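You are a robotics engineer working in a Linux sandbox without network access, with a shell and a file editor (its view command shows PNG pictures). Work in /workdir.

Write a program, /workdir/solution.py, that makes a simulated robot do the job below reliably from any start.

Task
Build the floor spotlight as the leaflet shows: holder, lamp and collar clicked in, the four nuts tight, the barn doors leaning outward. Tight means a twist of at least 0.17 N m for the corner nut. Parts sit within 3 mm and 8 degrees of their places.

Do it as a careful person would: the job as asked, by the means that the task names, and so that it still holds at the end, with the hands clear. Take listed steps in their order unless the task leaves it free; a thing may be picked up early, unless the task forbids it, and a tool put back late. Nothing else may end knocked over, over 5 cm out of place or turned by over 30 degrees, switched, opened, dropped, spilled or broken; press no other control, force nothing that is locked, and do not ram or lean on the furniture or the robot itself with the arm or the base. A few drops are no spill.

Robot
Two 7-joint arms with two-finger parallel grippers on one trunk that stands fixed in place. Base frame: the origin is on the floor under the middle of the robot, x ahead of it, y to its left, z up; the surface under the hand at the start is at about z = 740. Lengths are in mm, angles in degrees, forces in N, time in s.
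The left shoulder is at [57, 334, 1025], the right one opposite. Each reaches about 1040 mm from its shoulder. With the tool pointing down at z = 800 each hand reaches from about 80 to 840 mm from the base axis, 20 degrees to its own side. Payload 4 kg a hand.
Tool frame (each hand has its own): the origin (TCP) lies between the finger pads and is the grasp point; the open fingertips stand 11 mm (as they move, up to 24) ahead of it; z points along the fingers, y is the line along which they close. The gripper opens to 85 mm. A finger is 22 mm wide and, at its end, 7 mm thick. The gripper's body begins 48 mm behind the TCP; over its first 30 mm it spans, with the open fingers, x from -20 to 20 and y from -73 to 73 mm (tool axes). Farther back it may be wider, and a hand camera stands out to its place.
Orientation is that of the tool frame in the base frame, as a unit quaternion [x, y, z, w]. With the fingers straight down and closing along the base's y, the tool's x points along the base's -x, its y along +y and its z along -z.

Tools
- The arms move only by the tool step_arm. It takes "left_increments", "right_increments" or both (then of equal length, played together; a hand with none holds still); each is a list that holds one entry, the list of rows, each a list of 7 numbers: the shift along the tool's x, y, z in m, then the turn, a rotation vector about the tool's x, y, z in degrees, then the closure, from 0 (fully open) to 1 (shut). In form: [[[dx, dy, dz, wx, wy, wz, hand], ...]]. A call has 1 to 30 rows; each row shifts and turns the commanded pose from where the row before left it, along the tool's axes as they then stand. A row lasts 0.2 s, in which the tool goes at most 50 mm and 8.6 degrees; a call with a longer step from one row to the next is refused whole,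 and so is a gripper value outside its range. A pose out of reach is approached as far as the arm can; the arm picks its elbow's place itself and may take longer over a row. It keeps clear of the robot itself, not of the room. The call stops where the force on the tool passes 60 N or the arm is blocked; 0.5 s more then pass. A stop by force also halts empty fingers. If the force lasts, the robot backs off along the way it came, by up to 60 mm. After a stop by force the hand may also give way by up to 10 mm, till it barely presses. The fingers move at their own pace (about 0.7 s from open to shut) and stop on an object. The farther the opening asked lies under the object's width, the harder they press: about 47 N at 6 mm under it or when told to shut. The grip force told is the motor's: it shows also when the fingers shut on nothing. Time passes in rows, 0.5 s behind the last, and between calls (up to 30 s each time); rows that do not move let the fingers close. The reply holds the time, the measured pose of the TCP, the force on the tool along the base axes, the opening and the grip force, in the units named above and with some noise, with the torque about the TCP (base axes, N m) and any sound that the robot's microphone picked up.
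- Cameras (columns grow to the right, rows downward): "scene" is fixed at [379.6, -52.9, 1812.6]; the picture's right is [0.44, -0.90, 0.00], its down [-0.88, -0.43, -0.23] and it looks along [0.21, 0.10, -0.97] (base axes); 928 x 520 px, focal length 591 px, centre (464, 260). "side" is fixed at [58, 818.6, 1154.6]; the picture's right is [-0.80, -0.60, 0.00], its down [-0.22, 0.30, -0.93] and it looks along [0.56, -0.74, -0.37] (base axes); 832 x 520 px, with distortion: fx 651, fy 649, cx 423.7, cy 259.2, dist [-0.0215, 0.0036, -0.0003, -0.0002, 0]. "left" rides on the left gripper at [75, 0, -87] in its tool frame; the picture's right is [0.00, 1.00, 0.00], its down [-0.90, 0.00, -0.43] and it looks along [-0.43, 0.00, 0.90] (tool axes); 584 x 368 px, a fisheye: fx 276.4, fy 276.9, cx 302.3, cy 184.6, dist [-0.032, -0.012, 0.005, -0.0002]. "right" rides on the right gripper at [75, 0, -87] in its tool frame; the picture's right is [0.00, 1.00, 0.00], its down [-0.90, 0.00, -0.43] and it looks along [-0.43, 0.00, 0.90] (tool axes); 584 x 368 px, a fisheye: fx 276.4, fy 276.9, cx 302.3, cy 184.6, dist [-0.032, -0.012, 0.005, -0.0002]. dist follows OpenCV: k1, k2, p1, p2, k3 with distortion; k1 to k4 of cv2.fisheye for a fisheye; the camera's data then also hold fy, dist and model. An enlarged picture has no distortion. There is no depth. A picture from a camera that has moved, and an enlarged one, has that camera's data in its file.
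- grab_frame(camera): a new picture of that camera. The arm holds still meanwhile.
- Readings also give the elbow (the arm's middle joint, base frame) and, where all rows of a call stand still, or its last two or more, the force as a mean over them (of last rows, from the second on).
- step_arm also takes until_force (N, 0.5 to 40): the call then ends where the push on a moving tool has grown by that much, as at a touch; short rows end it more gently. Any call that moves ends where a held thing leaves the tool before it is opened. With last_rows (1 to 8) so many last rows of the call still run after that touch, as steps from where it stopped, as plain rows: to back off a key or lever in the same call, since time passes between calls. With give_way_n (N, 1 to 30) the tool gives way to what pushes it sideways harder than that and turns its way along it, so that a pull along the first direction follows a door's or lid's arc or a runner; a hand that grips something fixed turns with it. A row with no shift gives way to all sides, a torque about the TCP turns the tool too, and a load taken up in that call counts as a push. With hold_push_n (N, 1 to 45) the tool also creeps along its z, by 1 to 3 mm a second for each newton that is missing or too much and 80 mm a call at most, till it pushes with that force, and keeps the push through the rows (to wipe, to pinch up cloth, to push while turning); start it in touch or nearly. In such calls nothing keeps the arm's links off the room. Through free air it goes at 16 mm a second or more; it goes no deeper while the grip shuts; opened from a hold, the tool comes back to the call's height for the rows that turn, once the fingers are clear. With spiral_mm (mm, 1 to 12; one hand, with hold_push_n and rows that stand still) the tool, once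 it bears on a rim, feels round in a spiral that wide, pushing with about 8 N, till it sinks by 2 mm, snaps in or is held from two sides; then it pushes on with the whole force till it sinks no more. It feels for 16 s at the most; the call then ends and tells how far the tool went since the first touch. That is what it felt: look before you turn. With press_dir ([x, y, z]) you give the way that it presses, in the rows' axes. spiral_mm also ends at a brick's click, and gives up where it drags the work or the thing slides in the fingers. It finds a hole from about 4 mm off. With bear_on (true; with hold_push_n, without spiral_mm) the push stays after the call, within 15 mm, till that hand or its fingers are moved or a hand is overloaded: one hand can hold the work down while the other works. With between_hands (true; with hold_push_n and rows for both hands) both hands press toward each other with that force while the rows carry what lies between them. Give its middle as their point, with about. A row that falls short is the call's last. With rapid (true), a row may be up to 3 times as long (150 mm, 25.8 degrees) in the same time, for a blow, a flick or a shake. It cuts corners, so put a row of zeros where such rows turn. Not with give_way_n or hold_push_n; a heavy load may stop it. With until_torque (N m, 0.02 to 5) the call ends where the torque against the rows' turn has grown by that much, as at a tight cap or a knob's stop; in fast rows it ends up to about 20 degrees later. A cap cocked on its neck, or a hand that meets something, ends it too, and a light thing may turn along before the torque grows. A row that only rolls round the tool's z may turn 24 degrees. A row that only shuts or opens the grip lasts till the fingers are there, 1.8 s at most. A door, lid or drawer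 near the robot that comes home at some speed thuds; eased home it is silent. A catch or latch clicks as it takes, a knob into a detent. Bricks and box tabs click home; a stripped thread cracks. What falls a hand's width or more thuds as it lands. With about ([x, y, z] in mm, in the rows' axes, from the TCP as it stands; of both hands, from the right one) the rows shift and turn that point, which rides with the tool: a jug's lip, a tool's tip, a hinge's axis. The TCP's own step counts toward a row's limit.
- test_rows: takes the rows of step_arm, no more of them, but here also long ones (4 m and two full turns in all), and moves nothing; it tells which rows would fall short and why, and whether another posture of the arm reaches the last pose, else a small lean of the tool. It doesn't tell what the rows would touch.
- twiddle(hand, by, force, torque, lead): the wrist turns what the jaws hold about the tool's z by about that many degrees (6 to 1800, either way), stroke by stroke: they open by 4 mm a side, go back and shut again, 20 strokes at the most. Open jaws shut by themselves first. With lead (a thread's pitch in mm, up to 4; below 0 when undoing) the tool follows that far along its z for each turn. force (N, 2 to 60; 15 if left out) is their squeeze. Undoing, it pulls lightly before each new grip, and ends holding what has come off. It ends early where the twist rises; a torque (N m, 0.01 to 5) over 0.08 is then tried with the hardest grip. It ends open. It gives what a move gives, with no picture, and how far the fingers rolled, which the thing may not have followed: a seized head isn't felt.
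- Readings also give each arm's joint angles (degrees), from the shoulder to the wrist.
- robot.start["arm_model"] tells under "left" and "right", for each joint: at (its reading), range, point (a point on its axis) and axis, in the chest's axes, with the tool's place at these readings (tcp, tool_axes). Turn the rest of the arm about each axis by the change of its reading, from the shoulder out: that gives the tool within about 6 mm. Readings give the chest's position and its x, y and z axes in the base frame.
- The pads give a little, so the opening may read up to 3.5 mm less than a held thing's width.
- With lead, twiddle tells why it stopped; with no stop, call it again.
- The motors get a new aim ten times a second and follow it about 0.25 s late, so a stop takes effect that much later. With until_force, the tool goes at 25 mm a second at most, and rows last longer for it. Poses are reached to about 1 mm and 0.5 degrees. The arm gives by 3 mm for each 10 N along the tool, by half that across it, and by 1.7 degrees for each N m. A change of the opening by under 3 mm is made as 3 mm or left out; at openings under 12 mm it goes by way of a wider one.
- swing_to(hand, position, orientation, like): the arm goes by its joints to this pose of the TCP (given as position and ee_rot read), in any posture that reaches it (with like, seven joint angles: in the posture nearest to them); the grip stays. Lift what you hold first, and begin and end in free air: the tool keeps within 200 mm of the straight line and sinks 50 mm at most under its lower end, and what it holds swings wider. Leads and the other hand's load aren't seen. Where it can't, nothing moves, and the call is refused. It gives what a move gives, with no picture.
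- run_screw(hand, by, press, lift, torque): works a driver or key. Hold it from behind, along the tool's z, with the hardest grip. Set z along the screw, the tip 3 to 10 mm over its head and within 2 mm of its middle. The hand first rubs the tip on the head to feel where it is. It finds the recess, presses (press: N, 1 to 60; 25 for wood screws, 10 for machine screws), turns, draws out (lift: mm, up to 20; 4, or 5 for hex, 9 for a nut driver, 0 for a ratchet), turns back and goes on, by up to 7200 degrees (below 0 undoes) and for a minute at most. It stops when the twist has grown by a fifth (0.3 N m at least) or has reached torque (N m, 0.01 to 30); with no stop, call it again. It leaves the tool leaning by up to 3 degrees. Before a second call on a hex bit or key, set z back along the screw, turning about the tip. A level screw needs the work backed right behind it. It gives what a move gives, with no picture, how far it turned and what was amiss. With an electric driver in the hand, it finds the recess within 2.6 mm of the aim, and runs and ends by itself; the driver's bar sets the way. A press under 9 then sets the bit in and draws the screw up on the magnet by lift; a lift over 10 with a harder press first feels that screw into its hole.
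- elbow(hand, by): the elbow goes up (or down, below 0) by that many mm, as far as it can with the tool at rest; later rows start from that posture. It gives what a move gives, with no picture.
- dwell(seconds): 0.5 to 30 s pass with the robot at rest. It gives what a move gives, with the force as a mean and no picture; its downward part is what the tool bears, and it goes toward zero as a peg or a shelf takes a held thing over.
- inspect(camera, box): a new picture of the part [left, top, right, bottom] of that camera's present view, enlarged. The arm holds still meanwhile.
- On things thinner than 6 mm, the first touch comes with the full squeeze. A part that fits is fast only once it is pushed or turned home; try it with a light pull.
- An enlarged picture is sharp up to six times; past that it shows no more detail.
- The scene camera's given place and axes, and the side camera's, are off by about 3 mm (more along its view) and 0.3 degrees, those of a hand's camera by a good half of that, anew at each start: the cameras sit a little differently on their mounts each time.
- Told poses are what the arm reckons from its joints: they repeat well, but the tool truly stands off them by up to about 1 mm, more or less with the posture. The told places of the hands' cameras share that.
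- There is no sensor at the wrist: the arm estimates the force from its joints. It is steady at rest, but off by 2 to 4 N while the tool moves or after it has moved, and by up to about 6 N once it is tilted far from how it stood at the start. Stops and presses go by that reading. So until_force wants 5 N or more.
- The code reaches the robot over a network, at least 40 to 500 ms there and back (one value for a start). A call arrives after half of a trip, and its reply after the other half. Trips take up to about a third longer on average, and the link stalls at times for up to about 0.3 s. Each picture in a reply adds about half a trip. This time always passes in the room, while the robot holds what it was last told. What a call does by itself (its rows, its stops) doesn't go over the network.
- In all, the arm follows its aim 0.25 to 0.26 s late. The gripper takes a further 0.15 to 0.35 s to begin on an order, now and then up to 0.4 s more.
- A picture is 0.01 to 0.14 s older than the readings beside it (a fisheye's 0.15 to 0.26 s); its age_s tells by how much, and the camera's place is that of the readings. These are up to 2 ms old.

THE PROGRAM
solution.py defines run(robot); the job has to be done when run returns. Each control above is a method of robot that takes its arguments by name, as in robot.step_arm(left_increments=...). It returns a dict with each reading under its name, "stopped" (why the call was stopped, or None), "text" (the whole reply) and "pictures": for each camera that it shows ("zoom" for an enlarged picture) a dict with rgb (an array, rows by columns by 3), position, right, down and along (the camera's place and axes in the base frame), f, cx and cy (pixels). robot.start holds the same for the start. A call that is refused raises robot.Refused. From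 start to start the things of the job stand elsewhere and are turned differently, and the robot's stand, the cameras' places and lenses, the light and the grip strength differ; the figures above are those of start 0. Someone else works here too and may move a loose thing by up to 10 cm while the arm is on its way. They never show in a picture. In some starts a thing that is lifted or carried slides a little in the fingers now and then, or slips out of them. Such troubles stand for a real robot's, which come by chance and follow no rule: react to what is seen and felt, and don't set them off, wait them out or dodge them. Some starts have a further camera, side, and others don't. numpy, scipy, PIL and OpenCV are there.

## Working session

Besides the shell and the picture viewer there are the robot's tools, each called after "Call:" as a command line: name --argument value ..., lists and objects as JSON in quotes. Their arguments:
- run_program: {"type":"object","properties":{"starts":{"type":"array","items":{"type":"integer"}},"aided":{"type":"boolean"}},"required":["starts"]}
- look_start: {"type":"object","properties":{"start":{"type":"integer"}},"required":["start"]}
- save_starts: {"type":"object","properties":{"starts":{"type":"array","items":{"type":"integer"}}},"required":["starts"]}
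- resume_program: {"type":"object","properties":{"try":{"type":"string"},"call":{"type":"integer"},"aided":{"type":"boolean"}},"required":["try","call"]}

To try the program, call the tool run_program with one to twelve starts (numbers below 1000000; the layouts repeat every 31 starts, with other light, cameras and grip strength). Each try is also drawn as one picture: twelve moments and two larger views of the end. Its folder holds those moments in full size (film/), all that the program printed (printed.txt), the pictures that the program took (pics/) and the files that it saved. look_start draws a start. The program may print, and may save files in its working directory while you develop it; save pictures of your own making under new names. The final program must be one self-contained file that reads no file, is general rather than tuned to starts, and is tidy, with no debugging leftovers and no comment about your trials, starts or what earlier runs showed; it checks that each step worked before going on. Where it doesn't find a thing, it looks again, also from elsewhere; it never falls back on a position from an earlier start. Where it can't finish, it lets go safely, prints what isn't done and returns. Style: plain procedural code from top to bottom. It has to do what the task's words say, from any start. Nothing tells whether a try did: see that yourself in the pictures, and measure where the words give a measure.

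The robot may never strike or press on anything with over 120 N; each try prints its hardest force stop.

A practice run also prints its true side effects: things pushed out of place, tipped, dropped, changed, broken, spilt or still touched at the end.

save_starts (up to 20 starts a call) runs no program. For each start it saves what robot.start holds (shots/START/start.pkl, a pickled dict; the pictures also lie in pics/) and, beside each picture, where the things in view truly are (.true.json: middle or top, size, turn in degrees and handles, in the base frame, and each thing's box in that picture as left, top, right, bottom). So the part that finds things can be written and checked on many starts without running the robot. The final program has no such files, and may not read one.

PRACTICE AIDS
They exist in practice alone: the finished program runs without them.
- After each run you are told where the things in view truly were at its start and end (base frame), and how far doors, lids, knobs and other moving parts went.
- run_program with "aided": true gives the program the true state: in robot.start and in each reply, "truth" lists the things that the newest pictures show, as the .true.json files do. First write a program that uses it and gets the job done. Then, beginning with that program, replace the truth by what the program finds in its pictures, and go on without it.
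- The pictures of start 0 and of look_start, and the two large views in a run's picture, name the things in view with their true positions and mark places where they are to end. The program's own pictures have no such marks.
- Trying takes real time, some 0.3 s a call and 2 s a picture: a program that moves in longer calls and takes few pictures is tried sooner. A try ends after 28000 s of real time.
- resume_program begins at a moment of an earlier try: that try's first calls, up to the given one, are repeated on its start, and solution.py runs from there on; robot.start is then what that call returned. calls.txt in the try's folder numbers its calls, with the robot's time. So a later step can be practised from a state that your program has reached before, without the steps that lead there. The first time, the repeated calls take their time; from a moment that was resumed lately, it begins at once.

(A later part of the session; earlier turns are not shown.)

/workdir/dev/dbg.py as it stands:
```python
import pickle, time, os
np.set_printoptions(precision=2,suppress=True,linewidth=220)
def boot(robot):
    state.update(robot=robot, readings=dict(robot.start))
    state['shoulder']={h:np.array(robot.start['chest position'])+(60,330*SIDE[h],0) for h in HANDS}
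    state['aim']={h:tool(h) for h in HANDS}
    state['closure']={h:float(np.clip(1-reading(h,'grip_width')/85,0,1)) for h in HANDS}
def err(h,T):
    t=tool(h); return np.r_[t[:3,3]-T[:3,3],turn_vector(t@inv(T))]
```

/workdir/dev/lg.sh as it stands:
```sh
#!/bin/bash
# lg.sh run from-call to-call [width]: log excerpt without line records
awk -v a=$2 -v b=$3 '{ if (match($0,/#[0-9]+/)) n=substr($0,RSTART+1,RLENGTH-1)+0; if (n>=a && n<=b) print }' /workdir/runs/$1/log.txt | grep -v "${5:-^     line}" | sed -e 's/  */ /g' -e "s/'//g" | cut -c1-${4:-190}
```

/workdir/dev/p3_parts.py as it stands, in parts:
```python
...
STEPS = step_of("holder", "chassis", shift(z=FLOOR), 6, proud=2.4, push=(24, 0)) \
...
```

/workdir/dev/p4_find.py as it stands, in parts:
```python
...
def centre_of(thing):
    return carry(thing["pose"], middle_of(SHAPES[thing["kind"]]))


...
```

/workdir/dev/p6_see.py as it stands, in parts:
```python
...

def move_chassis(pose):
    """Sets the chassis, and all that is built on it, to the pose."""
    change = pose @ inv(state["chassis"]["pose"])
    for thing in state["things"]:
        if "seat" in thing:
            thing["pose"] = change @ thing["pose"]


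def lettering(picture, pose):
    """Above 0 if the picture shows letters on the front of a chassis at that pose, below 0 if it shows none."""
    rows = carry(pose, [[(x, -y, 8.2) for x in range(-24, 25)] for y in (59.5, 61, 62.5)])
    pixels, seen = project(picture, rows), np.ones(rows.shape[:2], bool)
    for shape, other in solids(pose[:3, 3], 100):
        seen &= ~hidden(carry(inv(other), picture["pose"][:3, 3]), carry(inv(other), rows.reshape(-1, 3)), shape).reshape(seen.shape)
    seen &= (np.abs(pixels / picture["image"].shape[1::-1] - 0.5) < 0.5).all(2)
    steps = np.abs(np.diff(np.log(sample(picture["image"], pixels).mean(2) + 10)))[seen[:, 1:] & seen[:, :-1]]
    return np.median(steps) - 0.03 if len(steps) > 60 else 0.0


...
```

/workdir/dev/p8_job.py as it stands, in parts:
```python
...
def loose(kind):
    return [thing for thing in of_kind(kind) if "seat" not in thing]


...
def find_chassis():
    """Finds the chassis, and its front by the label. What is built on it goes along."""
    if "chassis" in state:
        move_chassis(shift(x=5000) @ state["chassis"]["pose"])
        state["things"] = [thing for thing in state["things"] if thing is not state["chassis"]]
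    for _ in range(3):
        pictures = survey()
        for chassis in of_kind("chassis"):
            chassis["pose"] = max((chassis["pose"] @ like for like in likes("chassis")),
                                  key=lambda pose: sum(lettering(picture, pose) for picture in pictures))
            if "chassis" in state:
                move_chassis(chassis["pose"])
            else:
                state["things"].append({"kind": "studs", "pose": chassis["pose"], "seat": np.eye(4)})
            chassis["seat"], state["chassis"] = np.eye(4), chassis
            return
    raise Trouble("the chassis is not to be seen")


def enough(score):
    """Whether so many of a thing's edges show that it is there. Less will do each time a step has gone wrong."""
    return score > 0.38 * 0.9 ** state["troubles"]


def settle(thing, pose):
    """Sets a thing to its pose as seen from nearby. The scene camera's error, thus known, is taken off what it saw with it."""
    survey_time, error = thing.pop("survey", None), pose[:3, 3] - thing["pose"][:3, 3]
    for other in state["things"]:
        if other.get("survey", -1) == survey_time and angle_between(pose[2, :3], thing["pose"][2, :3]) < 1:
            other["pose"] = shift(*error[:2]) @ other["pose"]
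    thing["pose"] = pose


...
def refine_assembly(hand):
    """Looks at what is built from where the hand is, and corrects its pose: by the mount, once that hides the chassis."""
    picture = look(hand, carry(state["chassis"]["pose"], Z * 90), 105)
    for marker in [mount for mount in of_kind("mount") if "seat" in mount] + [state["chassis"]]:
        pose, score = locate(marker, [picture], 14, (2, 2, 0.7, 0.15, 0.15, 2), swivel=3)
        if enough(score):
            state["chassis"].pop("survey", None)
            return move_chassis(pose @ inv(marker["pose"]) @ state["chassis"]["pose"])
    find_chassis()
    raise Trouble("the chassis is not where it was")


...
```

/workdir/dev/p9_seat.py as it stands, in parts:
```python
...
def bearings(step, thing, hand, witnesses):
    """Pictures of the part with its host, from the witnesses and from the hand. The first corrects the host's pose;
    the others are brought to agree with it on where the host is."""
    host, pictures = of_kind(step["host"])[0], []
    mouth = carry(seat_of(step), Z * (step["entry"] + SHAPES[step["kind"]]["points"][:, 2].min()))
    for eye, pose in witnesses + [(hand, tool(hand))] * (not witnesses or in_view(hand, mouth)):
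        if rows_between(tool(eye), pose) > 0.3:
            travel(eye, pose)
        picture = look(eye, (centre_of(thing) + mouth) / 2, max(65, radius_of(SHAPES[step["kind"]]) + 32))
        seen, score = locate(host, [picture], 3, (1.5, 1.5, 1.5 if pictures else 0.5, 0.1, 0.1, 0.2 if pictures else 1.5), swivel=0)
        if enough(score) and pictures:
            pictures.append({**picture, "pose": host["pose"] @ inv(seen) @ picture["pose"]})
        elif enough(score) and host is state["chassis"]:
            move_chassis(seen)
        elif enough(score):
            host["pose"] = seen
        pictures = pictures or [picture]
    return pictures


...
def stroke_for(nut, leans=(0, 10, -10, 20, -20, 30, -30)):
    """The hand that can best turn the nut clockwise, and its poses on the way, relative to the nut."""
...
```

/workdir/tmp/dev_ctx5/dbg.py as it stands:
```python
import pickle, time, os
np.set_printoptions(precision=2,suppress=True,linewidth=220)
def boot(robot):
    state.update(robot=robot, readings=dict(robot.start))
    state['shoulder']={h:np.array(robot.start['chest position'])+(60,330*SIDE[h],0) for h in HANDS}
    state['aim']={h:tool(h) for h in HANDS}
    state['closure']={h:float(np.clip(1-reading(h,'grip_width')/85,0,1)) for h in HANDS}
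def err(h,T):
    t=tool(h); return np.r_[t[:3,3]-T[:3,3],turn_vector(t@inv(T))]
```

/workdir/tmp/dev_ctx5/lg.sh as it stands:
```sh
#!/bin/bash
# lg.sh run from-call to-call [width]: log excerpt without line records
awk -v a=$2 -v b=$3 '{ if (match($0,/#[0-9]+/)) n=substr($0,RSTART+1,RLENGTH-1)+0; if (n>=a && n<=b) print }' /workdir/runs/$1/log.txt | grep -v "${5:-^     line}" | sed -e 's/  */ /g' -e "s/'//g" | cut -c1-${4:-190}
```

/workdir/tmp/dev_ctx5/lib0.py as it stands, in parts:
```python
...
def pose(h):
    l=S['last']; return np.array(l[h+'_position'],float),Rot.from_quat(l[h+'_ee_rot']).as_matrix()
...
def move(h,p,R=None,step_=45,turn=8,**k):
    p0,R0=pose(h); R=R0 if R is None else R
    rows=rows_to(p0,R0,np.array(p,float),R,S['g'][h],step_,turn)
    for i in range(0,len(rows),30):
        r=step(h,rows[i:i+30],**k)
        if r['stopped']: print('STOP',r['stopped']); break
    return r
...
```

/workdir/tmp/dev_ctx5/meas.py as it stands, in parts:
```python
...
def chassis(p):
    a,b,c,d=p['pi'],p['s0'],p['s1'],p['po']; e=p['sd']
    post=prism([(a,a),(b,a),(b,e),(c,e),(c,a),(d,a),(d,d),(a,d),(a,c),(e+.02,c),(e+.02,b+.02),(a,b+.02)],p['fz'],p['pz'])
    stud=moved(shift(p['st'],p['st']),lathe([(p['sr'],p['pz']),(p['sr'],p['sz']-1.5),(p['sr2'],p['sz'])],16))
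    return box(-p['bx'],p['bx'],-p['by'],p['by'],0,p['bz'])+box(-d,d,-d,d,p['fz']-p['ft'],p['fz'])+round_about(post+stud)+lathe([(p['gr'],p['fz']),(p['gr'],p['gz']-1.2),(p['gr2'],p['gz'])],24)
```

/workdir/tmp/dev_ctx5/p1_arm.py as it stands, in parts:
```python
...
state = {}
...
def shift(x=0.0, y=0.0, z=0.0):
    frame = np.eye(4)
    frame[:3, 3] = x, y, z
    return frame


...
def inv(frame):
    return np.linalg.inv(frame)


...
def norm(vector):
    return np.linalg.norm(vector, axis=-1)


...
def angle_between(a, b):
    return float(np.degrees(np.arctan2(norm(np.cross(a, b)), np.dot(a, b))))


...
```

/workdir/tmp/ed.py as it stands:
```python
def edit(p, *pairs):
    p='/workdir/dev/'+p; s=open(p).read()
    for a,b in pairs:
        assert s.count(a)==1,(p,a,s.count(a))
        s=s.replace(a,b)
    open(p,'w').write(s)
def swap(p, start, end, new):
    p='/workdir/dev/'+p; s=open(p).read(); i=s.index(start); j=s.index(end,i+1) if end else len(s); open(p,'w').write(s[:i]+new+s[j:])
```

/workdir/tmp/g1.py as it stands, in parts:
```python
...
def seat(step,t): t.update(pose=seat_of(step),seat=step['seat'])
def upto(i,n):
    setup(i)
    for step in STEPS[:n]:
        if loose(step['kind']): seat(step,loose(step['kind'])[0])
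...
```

View /workdir/tmp/m.png

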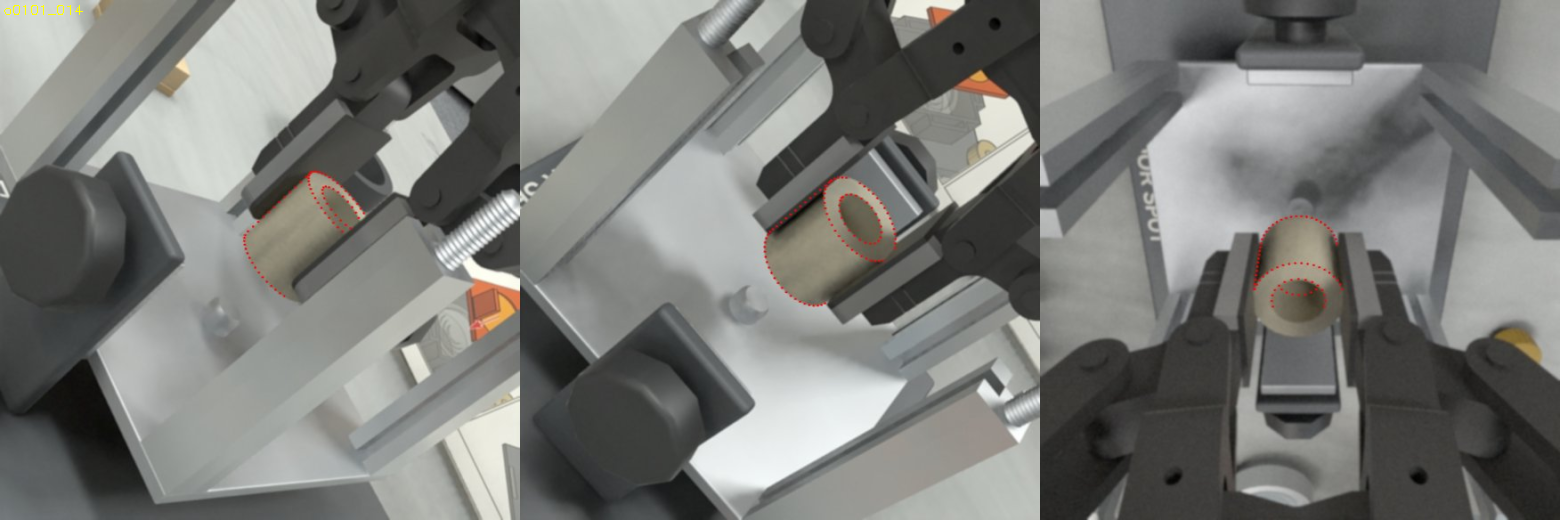

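```bash
cd /workdir && for d in 025_start16 025_start3 025_start7; do echo == $d; awk '/^STEP/{on=($2==2)} on' runs/$d/log.txt | grep -A1 -E "locate (lamp|holder)|heard" | grep -E "locate (lamp|holder)|truth|heard" | sed -e 's/  */ /g' -e 's/moved.*//' | tail -7 | cut -c1-110; done; dev/lg.sh 026_start5 60 400 170 | sed -e 's/(right hand).*//' -e 's/(left hand).*//' -e 's/ o0.*_/ /'| head -70
```

```text
== 025_start16
 locate lamp 0.75 at [440.4 472.4 811.1] 
 truth off [-0.4 0.6 -0.1] tilt 1 mine 0 yaw -124.0 mine 39
 locate lamp 0.74 at [440.3 472.5 810.8] 
 truth off [-0.3 0.5 0.2] tilt 1 mine 0 yaw -124.0 mine 39
 locate lamp 0.62 at [439.6 473.5 808.6] 
 truth off [0.4 -0.5 2.4] tilt 1 mine 0 yaw -124.0 mine 39
 #190 t339 step_arm {'hold_push_n': 24.0} [438.9 473.4 853.7] F [-1.1 -0.8 24.2] w 0.0 heard: snap
== 025_start3
 locate lamp 0.84 at [518.7 362.3 810.5] 
 truth off [1.3 -0.3 0.5] tilt 1 mine 0 yaw 94.0 mine -95
 locate lamp 0.87 at [518.7 362.0 810.5] 
 truth off [1.3 -0.0 0.5] tilt 1 mine 0 yaw 94.0 mine -95
 locate lamp 0.68 at [518.3 363.4 808.1] 
 truth off [1.7 -1.4 2.9] tilt 1 mine 0 yaw 94.0 mine -95
 #186 t306 step_arm {'hold_push_n': 35.0} [518.3 364.4 852.3] F [-3.0 -1.5 34.8] w 0.0 heard: snap
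== 025_start7
 locate lamp 0.71 at [592.0 -31.0 809.7] 
 truth off [1.0 0.0 0.3] tilt 1 mine 0 yaw 169.0 mine 97
 locate lamp 0.71 at [592.1 -31.0 809.9] 
 truth off [0.9 0.0 0.1] tilt 1 mine 0 yaw 169.0 mine 97
 locate lamp 0.72 at [591.8 -29.5 808.5] 
 truth off [1.2 -1.5 1.5] tilt 1 mine 0 yaw 169.0 mine 97
 #223 t418 step_arm {'hold_push_n': 30.0} [592.3 -29.7 853.2] F [0.0 -4.5 29.3] w 0.0 heard: snap
 > refine #61 t102 real148
 locate nut 0.61 at [544.1 -38.3 747.5] moved [-4.6 -1.5 0.5] [-0.0 0.0 -0.0] 013.jpg 0.0s
STEP 9 nut #63
 plan -0.9 first:right lean17 w22 gap17 gc0.6 last:right lean17 w22 gap6 gc0.6 1.6s
 > pick_up #63 t103 real152
 travel right [540.8 -50.7 796.5] ways 1 lack 0 err [0.2 -0.2 -0.3] [-0.1 0.1 -0.0] q3 -18 1s
 locate nut 0.67 at [543.9 -38.2 747.6] moved [-0.2 0.2 0.1] [-0.1 0.1 -0.0] 014.jpg 0.0s
 #69 t113 step_arm {until_force: 8} [542.5 -42.2 767.4] F [-0.6 -1.6 0.9] w 30.4 
 shut right 21.1 F [-0.3 0.2 0.2]
 locate nut 0.88 at [543.6 -38.3 788.5] moved [-0.1 0.5 -0.1] [-0.4 -0.0 0.0] 015.jpg 0.0s
STEP 9 nut #73
 plan 0.0 last:right lean17 w22 gap5 gc0.6 0.0s
 > put_home #73 t118 real168
 travel right [758.0 -19.5 918.3] ways 2 lack 0 err [-0.3 0.0 0.4] [-0.2 -0.3 -0.2] q3 7 5s
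 locate nut 0.82 at [761.8 -19.1 899.2] moved [-0.4 -0.3 0.1] [-0.1 0.3 -0.0] 016.jpg 0.0s
 locate mount 0.74 at [708.5 22.1 860.0] moved [0.1 0.9 -0.4] [-0.0 -0.0 0.0] 017.jpg 0.1s
 truth off [0.5 -0.1 1.0] tilt 0 mine 0 yaw 98.0 mine 8
 #80 t128 step_arm {until_force: 10} [758.2 -19.1 917.8] F [0.2 -2.2 -0.8] w 21.1 
 locate studs 0.00 at [708.5 22.1 862.1] moved [0.0 0.0 0.0] [0.0 0.0 0.0] 018.jpg 0.0s
 locate nut 0.81 at [762.2 -18.2 898.2] moved [-0.1 -0.2 -0.0] [-0.0 -0.0 0.0] 019.jpg 0.0s
 > feel_in #82 t129 real189
 #84 t132 step_arm {until_force: 8} [758.8 -18.4 903.7] F [-0.4 -0.1 1.8] w 21.1 
 #86 t136 step_arm {until_force: 6} [758.5 -19.2 895.4] F [-2.8 -1.5 1.8] w 21.1 stopped in row 9 
 #87 t138 step_arm {until_force: 9} [758.5 -19.2 895.4] F [-3.3 -2.0 1.9] w 21.1 stopped in row 7 
 #88 t140 step_arm {until_force: 9} [758.5 -19.2 895.4] F [-3.3 -2.0 1.7] w 21.1 stopped in row 6 
 #89 t142 step_arm {until_force: 9} [758.5 -19.2 895.4] F [-3.4 -2.0 1.9] w 21.1 stopped in row 6 
 > check_seat #91 t144 real217
 locate studs 0.32 at [708.4 21.8 862.1] moved [-0.1 -0.4 0.0] [0.0 -0.0 -0.4] 020.jpg 0.0s
 locate nut 0.62 at [762.6 -18.6 875.4] moved [0.1 -0.8 1.1] [-0.3 0.6 -0.0] 021.jpg 0.0s
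 locate nut 0.63 at [762.7 -18.6 876.2] moved [0.2 -0.3 0.5] [-0.3 0.4 -0.0] 022.jpg 0.0s
STEP 9 nut #93
 > tighten #93 t146 real220
 travel right [758.1 -35.8 918.4] ways 2 lack 0 err [-0.6 0.3 -0.1] [0.2 -0.0 -0.2] q3 -13 4s
 locate mount 0.82 at [709.0 21.6 860.5] moved [0.5 -0.6 0.5] [0.0 0.0 -0.2] 023.jpg 0.1s
 truth off [0.0 0.4 0.5] tilt 0 mine 0 yaw 98.0 mine 8
 locate nut 0.66 at [762.5 -18.9 874.9] moved [-0.3 -0.3 0.2] [-0.0 0.0 -0.0] 024.jpg 0.0s
 #101 t158 step_arm {until_force: 8} [760.4 -26.0 890.9] F [-0.7 -0.5 0.2] w 30.4 
 > holds_twist #185 t377 real661
 shut right 22.0 F [2.4 0.9 1.1]
 > holds_twist #198 t401 real699
 shut right 22.0 F [-5.8 0.3 0.4]
 locate nut 0.13 at [762.4 -19.3 869.9] moved [-0.0 -0.4 1.5] [0.0 -0.0 0.0] 025.jpg 0.0s
 !! tighten the nut is not tight
 > recover #207 t415 real722
STEP 9 nut #208
 > tighten #208 t418 real724
 travel right [758.0 -36.9 918.8] ways 3 lack 0 err [0.1 -0.4 0.3] [-0.1 0.1 -0.2] q3 -20 3s
 locate mount 0.37 at [717.0 35.0 860.7] moved [8.0 13.4 0.3] [0.0 0.0 -5.0] 026.jpg 0.1s
 truth off [-0.0 0.0 0.3] tilt 0 mine 0 yaw 87.0 mine 3
 locate nut 0.12 at [766.6 -10.2 868.7] moved [-0.2 -0.2 -0.0] [0.0 -0.0 -0.0] 027.jpg 0.0s
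 #216 t429 step_arm {until_force: 8} [764.1 -17.4 891.4] F [-0.4 0.0 1.2] w 28.8 
 > holds_twist #216 t429 real733
 shut right 21.1 F [-3.7 -0.2 2.3]
 > holds_twist #228 t453 real785
 shut right 21.1 F [5.7 -2.7 1.4]
 locate nut 0.11 at [766.6 -9.8 868.9] moved [-0.1 0.2 0.3] [0.0 -0.0 -0.0] 028.jpg 0.0s
 !! tighten the nut is not tight
 > recover #241 t470 real819
STEP 9 nut #242
```

```bash
cd /workdir && ls runs/026_start5 | grep -v "^o0\|^ck" ; sed -n '178,210p' runs/026_start5/calls.txt | cut -c1-200; ls runs/026_start5/film
```

```text
calls.txt
film
film.png
log.txt
pics
printed.txt
solution.py
178 357.6 s step_arm
179 361.3 s step_arm
180 363.1 s step_arm
181 366.9 s step_arm
182 368.5 s step_arm
183 372.0 s step_arm
184 373.8 s step_arm
185 377.4 s step_arm
186 380.1 s dwell
187 381.5 s step_arm
188 382.9 s step_arm
189 384.2 s step_arm
190 385.4 s step_arm
191 386.3 s step_arm
192 387.3 s step_arm
193 389.6 s dwell
194 390.5 s step_arm
195 393.1 s step_arm
196 395.5 s step_arm
197 397.7 s step_arm
198 401.3 s step_arm
199 404.0 s dwell
200 405.4 s step_arm
201 406.6 s step_arm
202 407.7 s step_arm
203 410.0 s dwell
204 412.3 s step_arm
205 413.7 s step_arm
206 414.9 s dwell
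207 415.2 s inspect
208 418.1 s dwell
209 419.2 s step_arm
210 422.4 s step_arm
00_0s.png
01_27s.png
02_59s.png
03_79s.png
04_103s.png
05_129s.png
06_164s.png
07_206s.png
08_261s.png
09_309s.png
10_386s.png
11_474s.png
```

```bash
cd /workdir && python3 -c "
import cv2,numpy as np
fs=['06_164s','08_261s','09_309s','10_386s','11_474s']
ims=[cv2.imread('runs/026_start5/film/%s.png'%f) for f in fs]
print(ims[0].shape)
cv2.imwrite('tmp/m.png',np.vstack([cv2.resize(i,None,fx=0.8,fy=0.8) for i in (ims[0],ims[2],ims[3])]))"
```

```text
(400, 640, 3)
```

View /workdir/tmp/m.png

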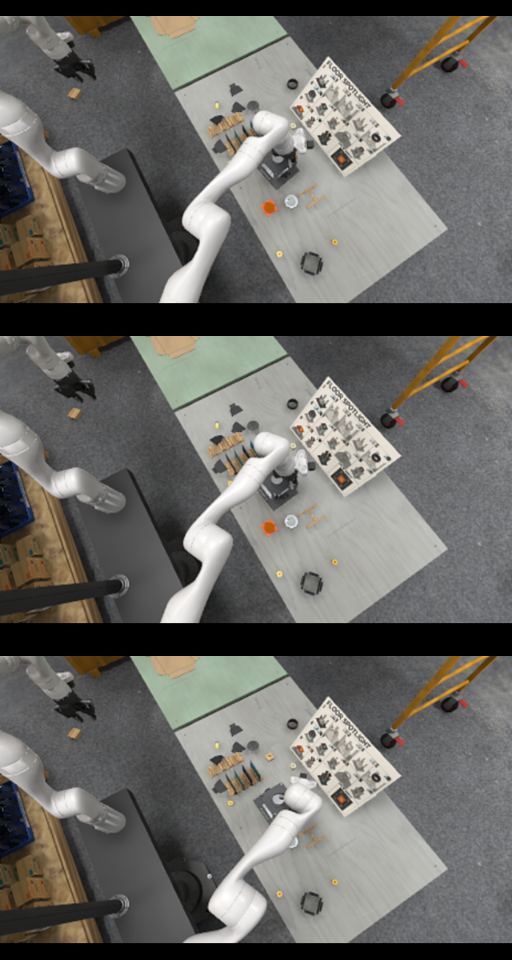

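```bash
cd /workdir && cat tmp/ed.py tmp/g1.py && cat dev/p5_plan.py
```

```text
def edit(p, *pairs):
    p='/workdir/dev/'+p; s=open(p).read()
    for a,b in pairs:
        assert s.count(a)==1,(p,a,s.count(a))
        s=s.replace(a,b)
    open(p,'w').write(s)
def swap(p, start, end, new):
    p='/workdir/dev/'+p; s=open(p).read(); i=s.index(start); j=s.index(end,i+1) if end else len(s); open(p,'w').write(s[:i]+new+s[j:])
import glob,sys
for f in sorted(glob.glob('/workdir/dev/p[1-9]_*.py'))+['/workdir/dev/dbg.py']: exec(open(f).read())
state['grips']={}; state['shoulder']={h:np.array([60,330*SIDE[h],1024.8]) for h in HANDS}; state['hold']=None
def setup(i):
    _,state['things'],_,state['table']=pickle.load(open(f'/workdir/tmp/s{i}.pkl','rb'))
    state['meeting spots']=[np.array([x,y,980.]) for x in (430,520) for y in (-80,80)]
    state['chassis']=of_kind('chassis')[0]; state['chassis']['seat']=np.eye(4); state['things'].append({'kind':'studs','pose':state['chassis']['pose'],'seat':np.eye(4)})
def desc(r):
    f=r['first']; t=angle_between((f['pose']@f['grip']['frame'])[:3,2],-Z)
    return '%s%s%.0f/w%.0f/g%.0f/c%.0f'%(f['hand'][0],'D' if 'last' in r else 'R' if 'down' in r else 'H',t,f['grip']['width'],f['gap'],r['cost'])
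def why(step,t):
    k=step['kind']
    if not ways_to_seat(step,grips_of(k),[t]): return 'NOSEAT'
    return 'NONE' if ways_to_hold(k,[t['pose']@l for l in likes(k)],grips_of(k),[t],40) else 'NOPICK'
def seat(step,t): t.update(pose=seat_of(step),seat=step['seat'])
def upto(i,n):
    setup(i)
    for step in STEPS[:n]:
        if loose(step['kind']): seat(step,loose(step['kind'])[0])
def cached_grips():
    key=hash(open('/workdir/dev/p5_plan.py').read().split('def likes')[0]) if 0 else open('/workdir/dev/p5_plan.py').read().split('def likes')[0]
    try:
        k,g=pickle.load(open('/workdir/tmp/grips.pkl','rb')); assert k==key; state['grips']=g
    except Exception:
        t0=time.time()
        for k in PINCHES: grips_of(k)
        print({k:len(v) for k,v in state['grips'].items()},time.time()-t0); pickle.dump((key,state['grips']),open('/workdir/tmp/grips.pkl','wb'))
cached_grips()
if __name__=='__main__':
  for i in map(int,sys.argv[1:]):
    setup(i); out=[]; t0=time.time()
    for step in STEPS:
        k=step['kind']
        if not loose(k): continue
        r,t=plan_for(step)
        if t is None:
            t=loose(k)[0]; out.append(k[:4]+':'+why(step,t)+str(centre_of(t).round().astype(int))+'t%.0f'%angle_between(t['pose'][:3,2],Z))
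        elif 'last' not in r or r['cost']>4.5: out.append(k[:4]+':'+desc(r))
        seat(step,t)
    print(i,' '.join(out),int(time.time()-t0),flush=True)


# ---------------------------------------------------------------- the hand and the room it needs

def tip_of(width):
    """How far the fingertips stand ahead of the TCP."""
    return float(np.interp(width, (0, 12, 25, 40, 60, 85), (24.1, 24.4, 24.1, 22.8, 19.3, 11.3)))


def opening_for(width):
    return float(np.clip(width + 8, 13, 85))


def hand_boxes(narrow, wide):
    """Low and high corners of boxes that hold the +y half of the hand at any opening from narrow to wide."""
    tip, near, far = tip_of(narrow), narrow / 2, wide / 2
    return np.float32([((-11, near, tip - 37.5), (11, far + 7.5, tip)),
                       ((-8, near + 3, tip - 40), (8, far + 13.5, tip - 7)),
                       ((-15, near - 4, tip - 58), (15, far + 32, tip - 35)),
                       ((-22, -20, -105), (22, max(65, far + 33), tip - 49)),
                       ((-42, -20, -150), (42, 42, -76)),
                       ((30, -20, -120), (106, 20, -74)),
                       ((-61, -20, -110), (-37, 24, -64)),
                       ((-55, -20, -360), (55, 55, -128)),
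                       ((0, -20, -205), (92, 42, -128))])


def hand_points(boxes, counts):
    """A lattice of points in each box of both halves of the hand."""
    points = np.vstack([np.stack(np.meshgrid(*np.linspace(low, high, counts).T), -1).reshape(-1, 3) for low, high in boxes])
    return np.vstack([points, points * (1, -1, 1)])


def room(pose, boxes, points):
    """The gap (mm, 25 at most) between the points and the hand at the pose, or on its way there along its z."""
    local = (points - np.float32(pose[:3, 3])) @ np.float32(pose[:3, :3])
    x, y, z = local[(local[:, 2] < 50) & (local[:, 2] > -380) & (np.abs(local[:, 1]) < 100)].T
    low, high, y = boxes[:, 0, :, None], boxes[:, 1, :, None], np.abs(y)
    outside = np.maximum(np.maximum(low[:, 0] - x, x - high[:, 0]), np.maximum(low[:, 1] - y, y - high[:, 1]))
    return float(np.maximum(outside, z - high[:, 2]).min(initial=25))


def surface(kind):
    return np.vstack([SHAPES[kind]["points"], SHAPES[kind]["skin"]])


def obstacles(near, without=()):
    """Points on the known things: all of those near the point, and a share of those farther off."""
    points = np.vstack([np.empty((0, 3))] + [carry(thing["pose"], surface(thing["kind"])) for thing in state["things"]
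                                             if not any(thing is other for other in without)])
    distance, share = norm(points - near), np.arange(len(points))
    return np.float32(points[(distance < 60) | (distance < 130) & (share % 3 == 0) | (points[:, 2] > TABLE + 35) & (share % 9 == 0)])


def arm_room(hand, pose, points):
    """The gap between the points and the forearm."""
    swing, lift = np.radians(joints_for(hand, pose)[:2])
    elbow = state["shoulder"][hand] + UPPER_ARM * links("ZY", swing, lift)[:, 2]
    forearm = pose[:3, 3] - WRIST_TO_TCP * pose[:3, 2] - elbow
    part = np.clip((points - elbow) @ forearm / (forearm @ forearm), 0, 1)
    return norm(points - elbow - part[:, None] * forearm).min(initial=200) - 65


# ---------------------------------------------------------------- ways to grip each part

def both_ends(low, high, dips):
    return [((0, 0, high), Y, -Z, dips), ((0, 0, low), Y, Z, dips)]


PANEL_PINCHES = [((x, 0, 79), Y, -Z, (12, 18)) for x in (-24, 0, 24)] \
    + [((side * 42.3, 0, 45), Y, -side * X, (18,)) for side in (-1, 1)] + [((0, 0, 39.5), Z, Y, (0.9,))]

# A pinch: a point, the line along which the fingers close, the way in, and how far past the point the pads may dip.
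PINCHES = {
    "holder": both_ends(0, 24, (9, 14, 20)) + [((0, 0, 12), Y, X, (6, 11))],
    "reflector": both_ends(21.5, 30, (8, 12, 17)) + [((0, 0, 26), Y, X, (10,))],
    "ring": both_ends(3.8, 20, (9, 13, 18)) + [((0, 0, 12), Y, X, (10,))],
    "lens": both_ends(7, 19, (7, 10.5, 16)) + [((0, 0, 13), Y, X, (10,))],
    "nut": both_ends(4, 14, (7.4, 10, 13)) + [((0, 0, 9), Y, X, (6, 10))],
    "lamp": both_ends(0, 38, (12, 17)) + [((0, 0, z), Y, X, (3.5, 5.8)) for z in (-1, 30)]
    + [((0, y, 21.5), Z, X, (4.5,)) for y in (-6, -3, 0, 3, 6)],
    "louvred panel": PANEL_PINCHES,
    "plain panel": PANEL_PINCHES,
    "mount": [((0, 0, 13.7), Y, -Z, (5.1,))],
    "collar": both_ends(8, 24.6, (9, 15)) + [((side * 36, 0, 24.6), Y, -Z, (10,)) for side in (-1, 1)] + [((0, 0, 14), Y, X, (10,))],
    "filter": [((0, -25.5, 24), across, -Z, (10, 15)) for across in (X, Y)]
    + [((0, 4, 2), X, way * Z, (1.3, 5)) for way in (-1, 1)],
    "leaf": [((0, 0.8, -11), X, way * BLADE_NORMAL, (1.8, 2.8, 4.2, 5.6, 9)) for way in (-1, 1)]
    + [((0, 0.8, -15.7), across, Z, (12,)) for across in (X, Y)]
    + [(BLADE * 44.6 + X * x, BLADE_NORMAL, -BLADE, (14, 22)) for x in (-20, 0, 20)]
    + [(BLADE * 29 + X * side * 31, BLADE_NORMAL, -side * X, (14, 22)) for side in (-1, 1)]
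    + [(BLADE * 43.5, X, inward, (3, 6, 12)) for inward in (-BLADE, BLADE_NORMAL, -BLADE_NORMAL)],
}


def grip_at(kind, tip):
    """The grip that results with the middle of the fingertips at that frame of the part, or None."""
    points = carry(inv(tip), surface(kind))
    inside = np.minimum(11 - np.abs(points[:, 0]), np.minimum(-points[:, 2], points[:, 2] + 37.5))
    points, inside = points[inside > 0], inside[inside > 0]
    if not len(points):
        return None
    low, high = points[:, 1].min(), points[:, 1].max()
    centres, spreads = [], []
    for face in (low, high):
        weights = np.clip(inside / 2.5, 0, 1) * (np.abs(points[:, 1] - face) < 0.45)
        centres.append(np.average(points, 0, weights))
        spreads.append(np.sqrt((weights @ norm(points - centres[-1]) ** 2 / weights.sum() + 0.5) * weights.max()))
        if weights.max() < 0.36:
            return None
    width = high - low
    frame = tip @ shift(0, (low + high) / 2, -tip_of(width))
    if not 2 < width < 82.5 or norm((centres[0] - centres[1])[::2]) > 3 + 0.15 * width \
            or room(frame, hand_boxes(width + 1.2, opening_for(width)), surface(kind)) < 0.4:
        return None
    lever = norm(carry(tip, np.mean(centres, 0)) - SHAPES[kind]["skin"].mean(0))
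    tipping = 6 * abs(frame[2, 1]) * (width > 35) if kind == "leaf" else 0
    return {"frame": frame, "width": width, "cost": (2 + lever / 10) / min(spreads) + tipping + (0.4 if width > 78 else 0)}


def pinch_tips(kind):
    """Groups of like frames for the fingertips: at the part's pinches, and close above the table that a flat part lies on."""
    for point, across, inward, dips in PINCHES[kind]:
        pinch = shift(*point)
        pinch[:3, :3] = np.c_[np.cross(across, inward), across, inward]
        for lean in (0, 8, -8, 17, -17, 30, -30, 45, -45, 60, -60):
            for dip in dips:
                yield [pinch @ shift(aside, 0, dip - 11 * abs(np.sin(np.radians(lean)))) @ turn_y(lean) for aside in (0, 3, -3, 6, -6)]
    for lie in KINDS[kind]["lies"] if kind in ("leaf", "lamp") else ():
        for yaw in range(0, 180, 10):
            for lean in (0, 20, -20, 35, -35, 48, -48, 58, -58):
                floor = inv(resting(kind, lie)) @ turn_z(yaw) @ shift(z=TABLE + 0.5 + 11 * abs(np.sin(np.radians(lean))))
                yield [floor @ shift(aside) @ DOWN @ turn_y(lean) for aside in range(-54, 55, 2)]


def grips_of(kind):
    """All the grips on a part: the tool's frame in the part's frame, the width, and a cost for a weak hold."""
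    if kind not in state["grips"]:
        groups = [[grip for grip in (grip_at(kind, tip) for tip in tips) if grip] for tips in pinch_tips(kind)]
        grips = [min(group, key=lambda grip: round(grip["cost"], 1)) for group in groups if group]
        state["grips"][kind] = grips + [{**grip, "frame": grip["frame"] @ turn_z(180)} for grip in grips]
    return state["grips"][kind]


def vary_grips(kind):
    """Adds grips that lie a little off the known ones, for a part in a tight place."""
    grips = grips_of(kind)
    chance = np.random.default_rng(len(grips))
    tips = [grip["frame"] @ shift(*chance.normal((0, 0, tip_of(grip["width"])), (4, 0, 2))) @ turn(chance.normal(0, (4, 8, 6)))
            for grip in chance.choice(grips, 1500)]
    grips += [{**grip, "cost": grip["cost"] + 2} for grip in (grip_at(kind, tip) for tip in tips) if grip]


def likes(kind):
    """The turns that leave a part looking the same."""
    return np.array([turn_z(yaw) for yaw in range(0, 360, 15)] if KINDS[kind]["round"] else symmetries(kind))


def boxes_for(grip):
    return hand_boxes(grip["width"], opening_for(grip["width"]))


def over_table(tools, grip):
    """How far the hand stays above the table at each of the poses."""
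    boxes, up = boxes_for(grip), tools[..., 2, None, :3] * (1, 0, 1) - np.abs(tools[..., 2, None, :3]) * Y
    return np.minimum(boxes[:, 0] * up, boxes[:, 1] * up).sum(-1).min(-1) + tools[..., 2, 3] - TABLE


def efforts(hand, tools, grip, rise):
    """What it costs the arm to grip at each of the poses and to lift by rise; infinite where it cannot."""
    leans, costs = np.degrees(np.arccos(np.clip(-tools[..., 2, 2], -1, 1))), np.full(tools.shape[:-2], np.inf)
    reach = norm(tools[..., :3, 3] - WRIST_TO_TCP * tools[..., :3, 2] - state["shoulder"][hand])
    fits = (leans < 95) & (reach < UPPER_ARM + FOREARM) & (over_table(tools, grip) > -0.3)
    if fits.any():
        poses = np.array([tools[fits], tools[fits] @ shift(z=-30), shift(z=rise) @ tools[fits]])
        costs[fits] = strain(hand, poses).max(0) + (leans[fits] / 50) ** 2
    return costs


def ways_to_hold(kind, poses, grips, without, rise, hands=HANDS):
    """For each hand and grip that can hold the part at one of the poses and lift it by rise, the best way, cheapest first."""
    poses, ways = np.array(poses), []
    points = obstacles(carry(poses[0], middle_of(SHAPES[kind])), without)
    tall = points[points[:, 2] > TABLE + 60]
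    for index, grip in enumerate(grips):
        tools, gaps = poses @ grip["frame"], {}
        for hand in hands:
            costs, best = efforts(hand, tools, grip, rise), {"cost": np.inf}
            for at in np.argsort(costs):
                if costs[at] >= best["cost"] - 0.2:
                    break
                if at not in gaps:
                    gaps[at] = room(tools[at], boxes_for(grip), points)
                    if gaps[at] > 0.8 and tools[at, 2, 2] > -0.998:
                        gaps[at] = min(gaps[at], room(shift(z=18) @ tools[at], boxes_for(grip), points))
                if gaps[at] > 0.8 and costs[at] + 3 / gaps[at] < best["cost"] and arm_room(hand, tools[at], tall) > 0:
                    best = {"cost": costs[at] + 3 / gaps[at], "hand": hand, "grip": grip, "index": index, "pose": poses[at], "gap": gaps[at]}
            ways += [best] if best["cost"] < np.inf else []
    return sorted(ways, key=price)


def price(way):
    return way["cost"] + way["grip"]["cost"]


# ---------------------------------------------------------------- getting a part from one grip into another

def other_than(hand):
    return HANDS[hand == "left"]


def hands_apart(first, second):
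    """The gap between two hands with these grips on one part."""
    boxes = boxes_for(first), boxes_for(second)
    points = np.float32(np.vstack([hand_points(boxes[0][:3], 5), hand_points(boxes[0][3:], 4)]))
    relative = inv(first["frame"]) @ second["frame"]
    return min(room(relative, boxes[1][:2], points), room(relative, boxes[1][2:], points) - 8)


MEETING_TURNS = np.array([placed(turn(vector), (0, 0, 0)) for vector in Rotation.random(1500, 1).as_rotvec(degrees=True)])


def meeting(kind, giver, given, taken):
    """The cost and the pose of a part in the air at which both hands can have it in their grips."""
    taker, best = other_than(giver), (np.inf, None)
    for spot in state["meeting spots"]:
        poses = shift(*spot) @ MEETING_TURNS @ shift(*-middle_of(SHAPES[kind]))
        tools = {giver: poses @ given["frame"], taker: poses @ taken["frame"]}
        costs = sum(np.maximum(strain(hand, tools[hand]), strain(hand, tools[hand] @ shift(z=-80)))
                    + np.where(tools[hand][:, 2, 2] < 0.1, 0.5 * (1 + SIDE[hand] * tools[hand][:, 1, 2]), np.inf) for hand in HANDS)
        costs[tools["right"][:, 1, 2] - tools["left"][:, 1, 2] < 0.8] = np.inf
        points = obstacles(spot)
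        for at in np.argsort(costs)[:6]:
            if costs[at] < best[0] and all(room(tools[hand][at] @ shift(z=z), hand_boxes(0, 85), points) > 20 for hand in HANDS for z in (0, -80)):
                best = costs[at], poses[at]
    return best


def varied(ways, most):
    """The cheapest ways that differ from each other."""
    kept = []
    for way in ways:
        if len(kept) < most and all(way["hand"] != other["hand"] or rows_between(way["grip"]["frame"], other["grip"]["frame"], 4) > 2.4 for other in kept):
            kept.append(way)
    return kept


def handover(thing, firsts, seconds):
    """The cheapest passing of a part from one of the first ways to hold it to one of the second."""
    kind = thing["kind"]
    pairs = [(price(first) + price(second), first, second, like)
             for first in firsts for second in seconds if first["hand"] != second["hand"] for like in likes(kind)[::2 if KINDS[kind]["round"] else 1]]
    best, tries = {"cost": np.inf}, 0
    for cost, first, second, like in sorted(pairs, key=lambda pair: pair[0]):
        taken = {**second["grip"], "frame": like @ second["grip"]["frame"]}
        if cost + 1 >= best["cost"] or tries > 60:
            break
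        if angle_between(first["grip"]["frame"][:3, 2], taken["frame"][:3, 2]) > 55 and (gap := hands_apart(first["grip"], taken)) > 3:
            tries += 1
            strained, pose = meeting(kind, first["hand"], first["grip"], taken)
            if cost + strained + 6 / gap < best["cost"]:
                best = {"cost": cost + strained + 6 / gap, "first": first, "taken": taken, "meeting": pose}
    return best


# A place to set a part down on is planned this far above the table; the rest of the way is felt.
SHY = 3.0


def free_spots(kind, without):
    """Places on the table with room for the part and a hand, the roomiest first."""
    points = np.vstack([carry(thing["pose"], surface(thing["kind"])[::12]) for thing in state["things"]
                        if not any(thing is other for other in without)])[:, :2]
    spots = [(x, y) for x in range(300, 800, 20) for y in range(-400, 700, 20)]
    spaces = [min(norm(points - spot).min(), cv2.pointPolygonTest(state["table"], spot, True)) - radius_of(SHAPES[kind]) for spot in spots]
    return [(spot, space) for spot, space in sorted(zip(spots, spaces), key=lambda item: -item[1]) if space > 12]


def relay(thing, firsts, seconds):
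    """The cheapest way to set the part down where one of the second ways to hold it can take it up again."""
    kind, options, best = thing["kind"], [], {"cost": np.inf}
    lies = np.array([[resting(kind, turn_z(yaw) @ lie) @ like for like in likes(kind)]
                     for lie in KINDS[kind]["lies"] for yaw in np.arange(0, KINDS[kind]["yaws"] or 1, 30)])
    spots = free_spots(kind, [thing])[:240:3]
    if not spots or not seconds or "panel" in kind:
        return best
    poses = np.array([shift(*spot) @ lies for spot, _ in spots])
    after = np.min([efforts(way["hand"], poses @ way["grip"]["frame"], way["grip"], 40) + price(way) for way in seconds], 0)
    after = after.min(2, keepdims=True) + np.array([15 / min(space, 70) for _, space in spots])[:, None, None]
    poses = shift(z=SHY) @ poses
    for first in firsts[:6]:
        costs = efforts(first["hand"], poses @ first["grip"]["frame"], first["grip"], 40) + after
        options += [(costs[at].min() + price(first), first, poses[at][costs[at] < costs[at].min() + 0.7])
                    for at in np.argsort(costs.min((1, 2)))[:8] if costs[at].min() < np.inf]
    for cost, first, places in sorted(options, key=lambda option: option[0]):
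        if cost + 0.5 >= best["cost"]:
            break
        for way in ways_to_hold(kind, places, [first["grip"]], [thing], 40, [first["hand"]]):
            gap = next((again["gap"] for second in seconds for again in
                        ways_to_hold(kind, shift(z=-SHY) @ way["pose"] @ likes(kind), [second["grip"]], [thing], 40, [second["hand"]])), 0)
            if gap and cost + 3 / way["gap"] + 3 / gap < best["cost"]:
                best = {"cost": cost + 3 / way["gap"] + 3 / gap, "first": first, "down": way}
    return best


def route(thing, firsts, lasts):
    """How to get the part from one of the first ways to hold it into one of the last: straight, by way of the table,
    from hand to hand, or by two such changes."""
    kind, ends = thing["kind"], {(way["hand"], way["index"]): way for way in lasts}
    routes = [{"cost": price(way) + price(ends[key]), "first": way, "last": ends[key]}
              for way in firsts if (key := (way["hand"], way["index"])) in ends] + [{"cost": np.inf}]
    firsts, seconds = varied(firsts, 24), varied(lasts, 24)
    for extra, planner in ((3, relay), (5, handover), (8, relay), (10, handover)):
        if firsts and lasts and min(option["cost"] for option in routes) > extra + 3:
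            seconds = go_betweens(thing, seconds) if extra == 8 else seconds
            option = planner(thing, firsts, seconds)
            routes.append({**option, "cost": option["cost"] + extra + 2 * thing.get(planner.__name__, 0)})
    return min(routes, key=lambda option: option["cost"])


def go_betweens(thing, lasts):
    """Ways to hold the part from which the other hand can take it in one of the last ways."""
    ways = [{"hand": hand, "grip": grip, "cost": 0} for grip in sorted(grips_of(thing["kind"]), key=lambda grip: grip["cost"])
            for hand in {other_than(way["hand"]) for way in lasts}]
    onward = [(way, handover(thing, [way], lasts[:6])["cost"]) for way in varied(ways, 60)]
    return sorted([{**way, "cost": cost - way["grip"]["cost"]} for way, cost in onward if cost < np.inf], key=price)
```

```bash
cd /workdir && cp -r dev tmp/dev_ctx6 && cat > tmp/e1.py <<'EOF'
exec(open('/workdir/tmp/ed.py').read())
swap('p6_see.py','def move_chassis','def lettering','''def move(thing, pose):
    """Sets a thing to the pose. What is built on the chassis goes along with it."""
    change = pose @ inv(thing["pose"])
    for other in state["things"]:
        if other is thing or "seat" in other and thing is state["chassis"]:
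            other["pose"] = change @ other["pose"]


''')
edit('p8_job.py',
('move_chassis(shift(x=5000) @ state["chassis"]["pose"])','move(state["chassis"], shift(x=5000) @ state["chassis"]["pose"])'),
('move_chassis(chassis["pose"])','move(state["chassis"], chassis["pose"])'),
('other["pose"] = shift(*error[:2]) @ other["pose"]','move(other, shift(*error[:2]) @ other["pose"])'),
('return move_chassis(pose @','return move(state["chassis"], pose @'))
edit('p9_seat.py',
('''        elif enough(score) and host is state["chassis"]:
            move_chassis(seen)
        elif enough(score):
            host["pose"] = seen
''','''        elif enough(score):
            move(host, seen)
'''))
EOF
python3 tmp/e1.py; grep -n move_chassis dev/p*.py; cat > tmp/g6.py <<'EOF'
__name__='x'
exec(open('/workdir/tmp/g1.py').read())
for i in range(31):
    upto(i,9); out=[]
    for step in STEPS[9:13]:
        t=(loose('nut') or [{'kind':'nut'}])[0]; seat(step,t)
        try:
            h,fr,pace=stroke_for(t); out.append('%s d%.0f lean%2.0f n%d'%(h[0],norm((centre_of(t)-state['shoulder'][h])[:2]),angle_between(fr[0][:3,2],-Z),len(fr)))
        except Trouble: out.append('NONE')
    print(i,centre_of(state['chassis'])[:2].round(),' | '.join(out),flush=True)
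EOF
export OMP_NUM_THREADS=1 OPENBLAS_NUM_THREADS=1; time python3 tmp/g6.py
```

```text
0 [630. 108.] l d545 lean 0 n36 | l d608 lean 0 n36 | l d678 lean 0 n36 | l d622 lean 0 n36
1 [547. -49.] l d559 lean 0 n36 | r d495 lean 0 n36 | r d558 lean 0 n36 | r d628 lean 0 n37
2 [625.  72.] l d647 lean 0 n37 | l d558 lean 0 n36 | l d601 lean 0 n37 | l d685 lean 0 n36
3 [515. 356.] l d522 lean 0 n37 | l d470 lean 0 n37 | l d389 lean 0 n37 | l d451 lean 0 n36
4 [527. 261.] l d405 lean 0 n36 | l d470 lean 0 n37 | l d539 lean 0 n36 | l d483 lean 0 n36
5 [713.  23.] r d773 lean20 n14 | l d737 lean10 n15 | l d655 lean 0 n36 | r d682 lean 0 n36
6 [617. 129.] l d537 lean 0 n36 | l d559 lean 0 n36 | l d650 lean 0 n36 | l d631 lean 0 n36
7 [595. -31.] r d552 lean 0 n36 | r d642 lean 0 n36 | l d654 lean 0 n36 | l d578 lean 0 n36
8 [700. 117.] l d668 lean 0 n36 | l d741 lean20 n17 | l d686 lean 0 n36 | l d608 lean 0 n36
9 [569. 183.] l d465 lean 0 n36 | l d518 lean 0 n36 | l d595 lean 0 n36 | l d550 lean 0 n36
10 [609. 158.] l d551 lean 0 n36 | l d637 lean 0 n36 | l d606 lean 0 n36 | l d515 lean 0 n37
11 [567. -61.] r d508 lean 0 n36 | r d586 lean 0 n36 | r d641 lean 0 n36 | l d578 lean 0 n37
12 [623. 112.] l d563 lean 0 n36 | l d657 lean 0 n36 | l d649 lean 0 n36 | l d554 lean 0 n36
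13 [595. 254.] l d488 lean 0 n36 | l d503 lean 0 n37 | l d596 lean 0 n36 | l d583 lean 0 n37
14 [621.   0.] l d656 lean 0 n36 | l d584 lean 0 n36 | r d593 lean 0 n36 | r d686 lean 0 n36
15 [549.  35.] l d504 lean 0 n36 | r d546 lean 0 n36 | l d637 lean 0 n37 | l d584 lean 0 n36
16 [441. 467.] l d467 lean 0 n37 | l d438 lean 0 n37 | l d346 lean 0 n36 | l d381 lean 0 n36
17 [631. 177.] l d655 lean 0 n36 | l d615 lean 0 n36 | l d527 lean 0 n36 | l d574 lean 0 n36
18 [639. -30.] l d622 lean 0 n36 | r d586 lean 0 n37 | r d662 lean 0 n37 | l d714 lean10 n21
19 [690. -80.] r d654 lean 0 n36 | r d616 lean 0 n36 | r d706 lean 0 n32 | r d740 lean10 n14
20 [620. -95.] r d540 lean 0 n36 | r d604 lean 0 n36 | r d674 lean 0 n36 | r d618 lean 0 n36
21 [701. -87.] r d624 lean 0 n36 | r d714 lean10 n21 | r d748 lean20 n18 | r d662 lean 0 n36
22 [663. -73.] l d665 lean 0 n37 | r d589 lean 0 n36 | r d669 lean 0 n36 | r d721 lean10 n19
23 [566.   4.] l d556 lean 0 n36 | r d544 lean 0 n36 | r d585 lean 0 n36 | l d651 lean 0 n37
24 [675. -50.] l d661 lean 0 n36 | r d610 lean 0 n36 | r d691 lean 0 n36 | r d742 lean20 n17
25 [582. -38.] l d637 lean 0 n37 | l d572 lean 0 n37 | r d541 lean 0 n36 | r d635 lean 0 n37
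26 [619. 142.] l d565 lean 0 n36 | l d530 lean 0 n37 | l d621 lean 0 n36 | l d652 lean 0 n36
27 [493. 208.] l d383 lean 0 n36 | l d447 lean 0 n37 | l d516 lean 0 n36 | l d462 lean 0 n36
28 [605.  35.] l d559 lean 0 n37 | r d589 lean 0 n37 | r d663 lean 0 n36 | l d650 lean 0 n36
29 [ 575. -121.] r d494 lean 0 n36 | r d584 lean 0 n37 | r d619 lean 0 n36 | r d534 lean 0 n37
30 [600. 258.] l d573 lean 0 n36 | l d483 lean 0 n36 | l d524 lean 0 n36 | l d608 lean 0 n36
real	0m7.735s
user	0m7.566s
sys	0m0.136s
```

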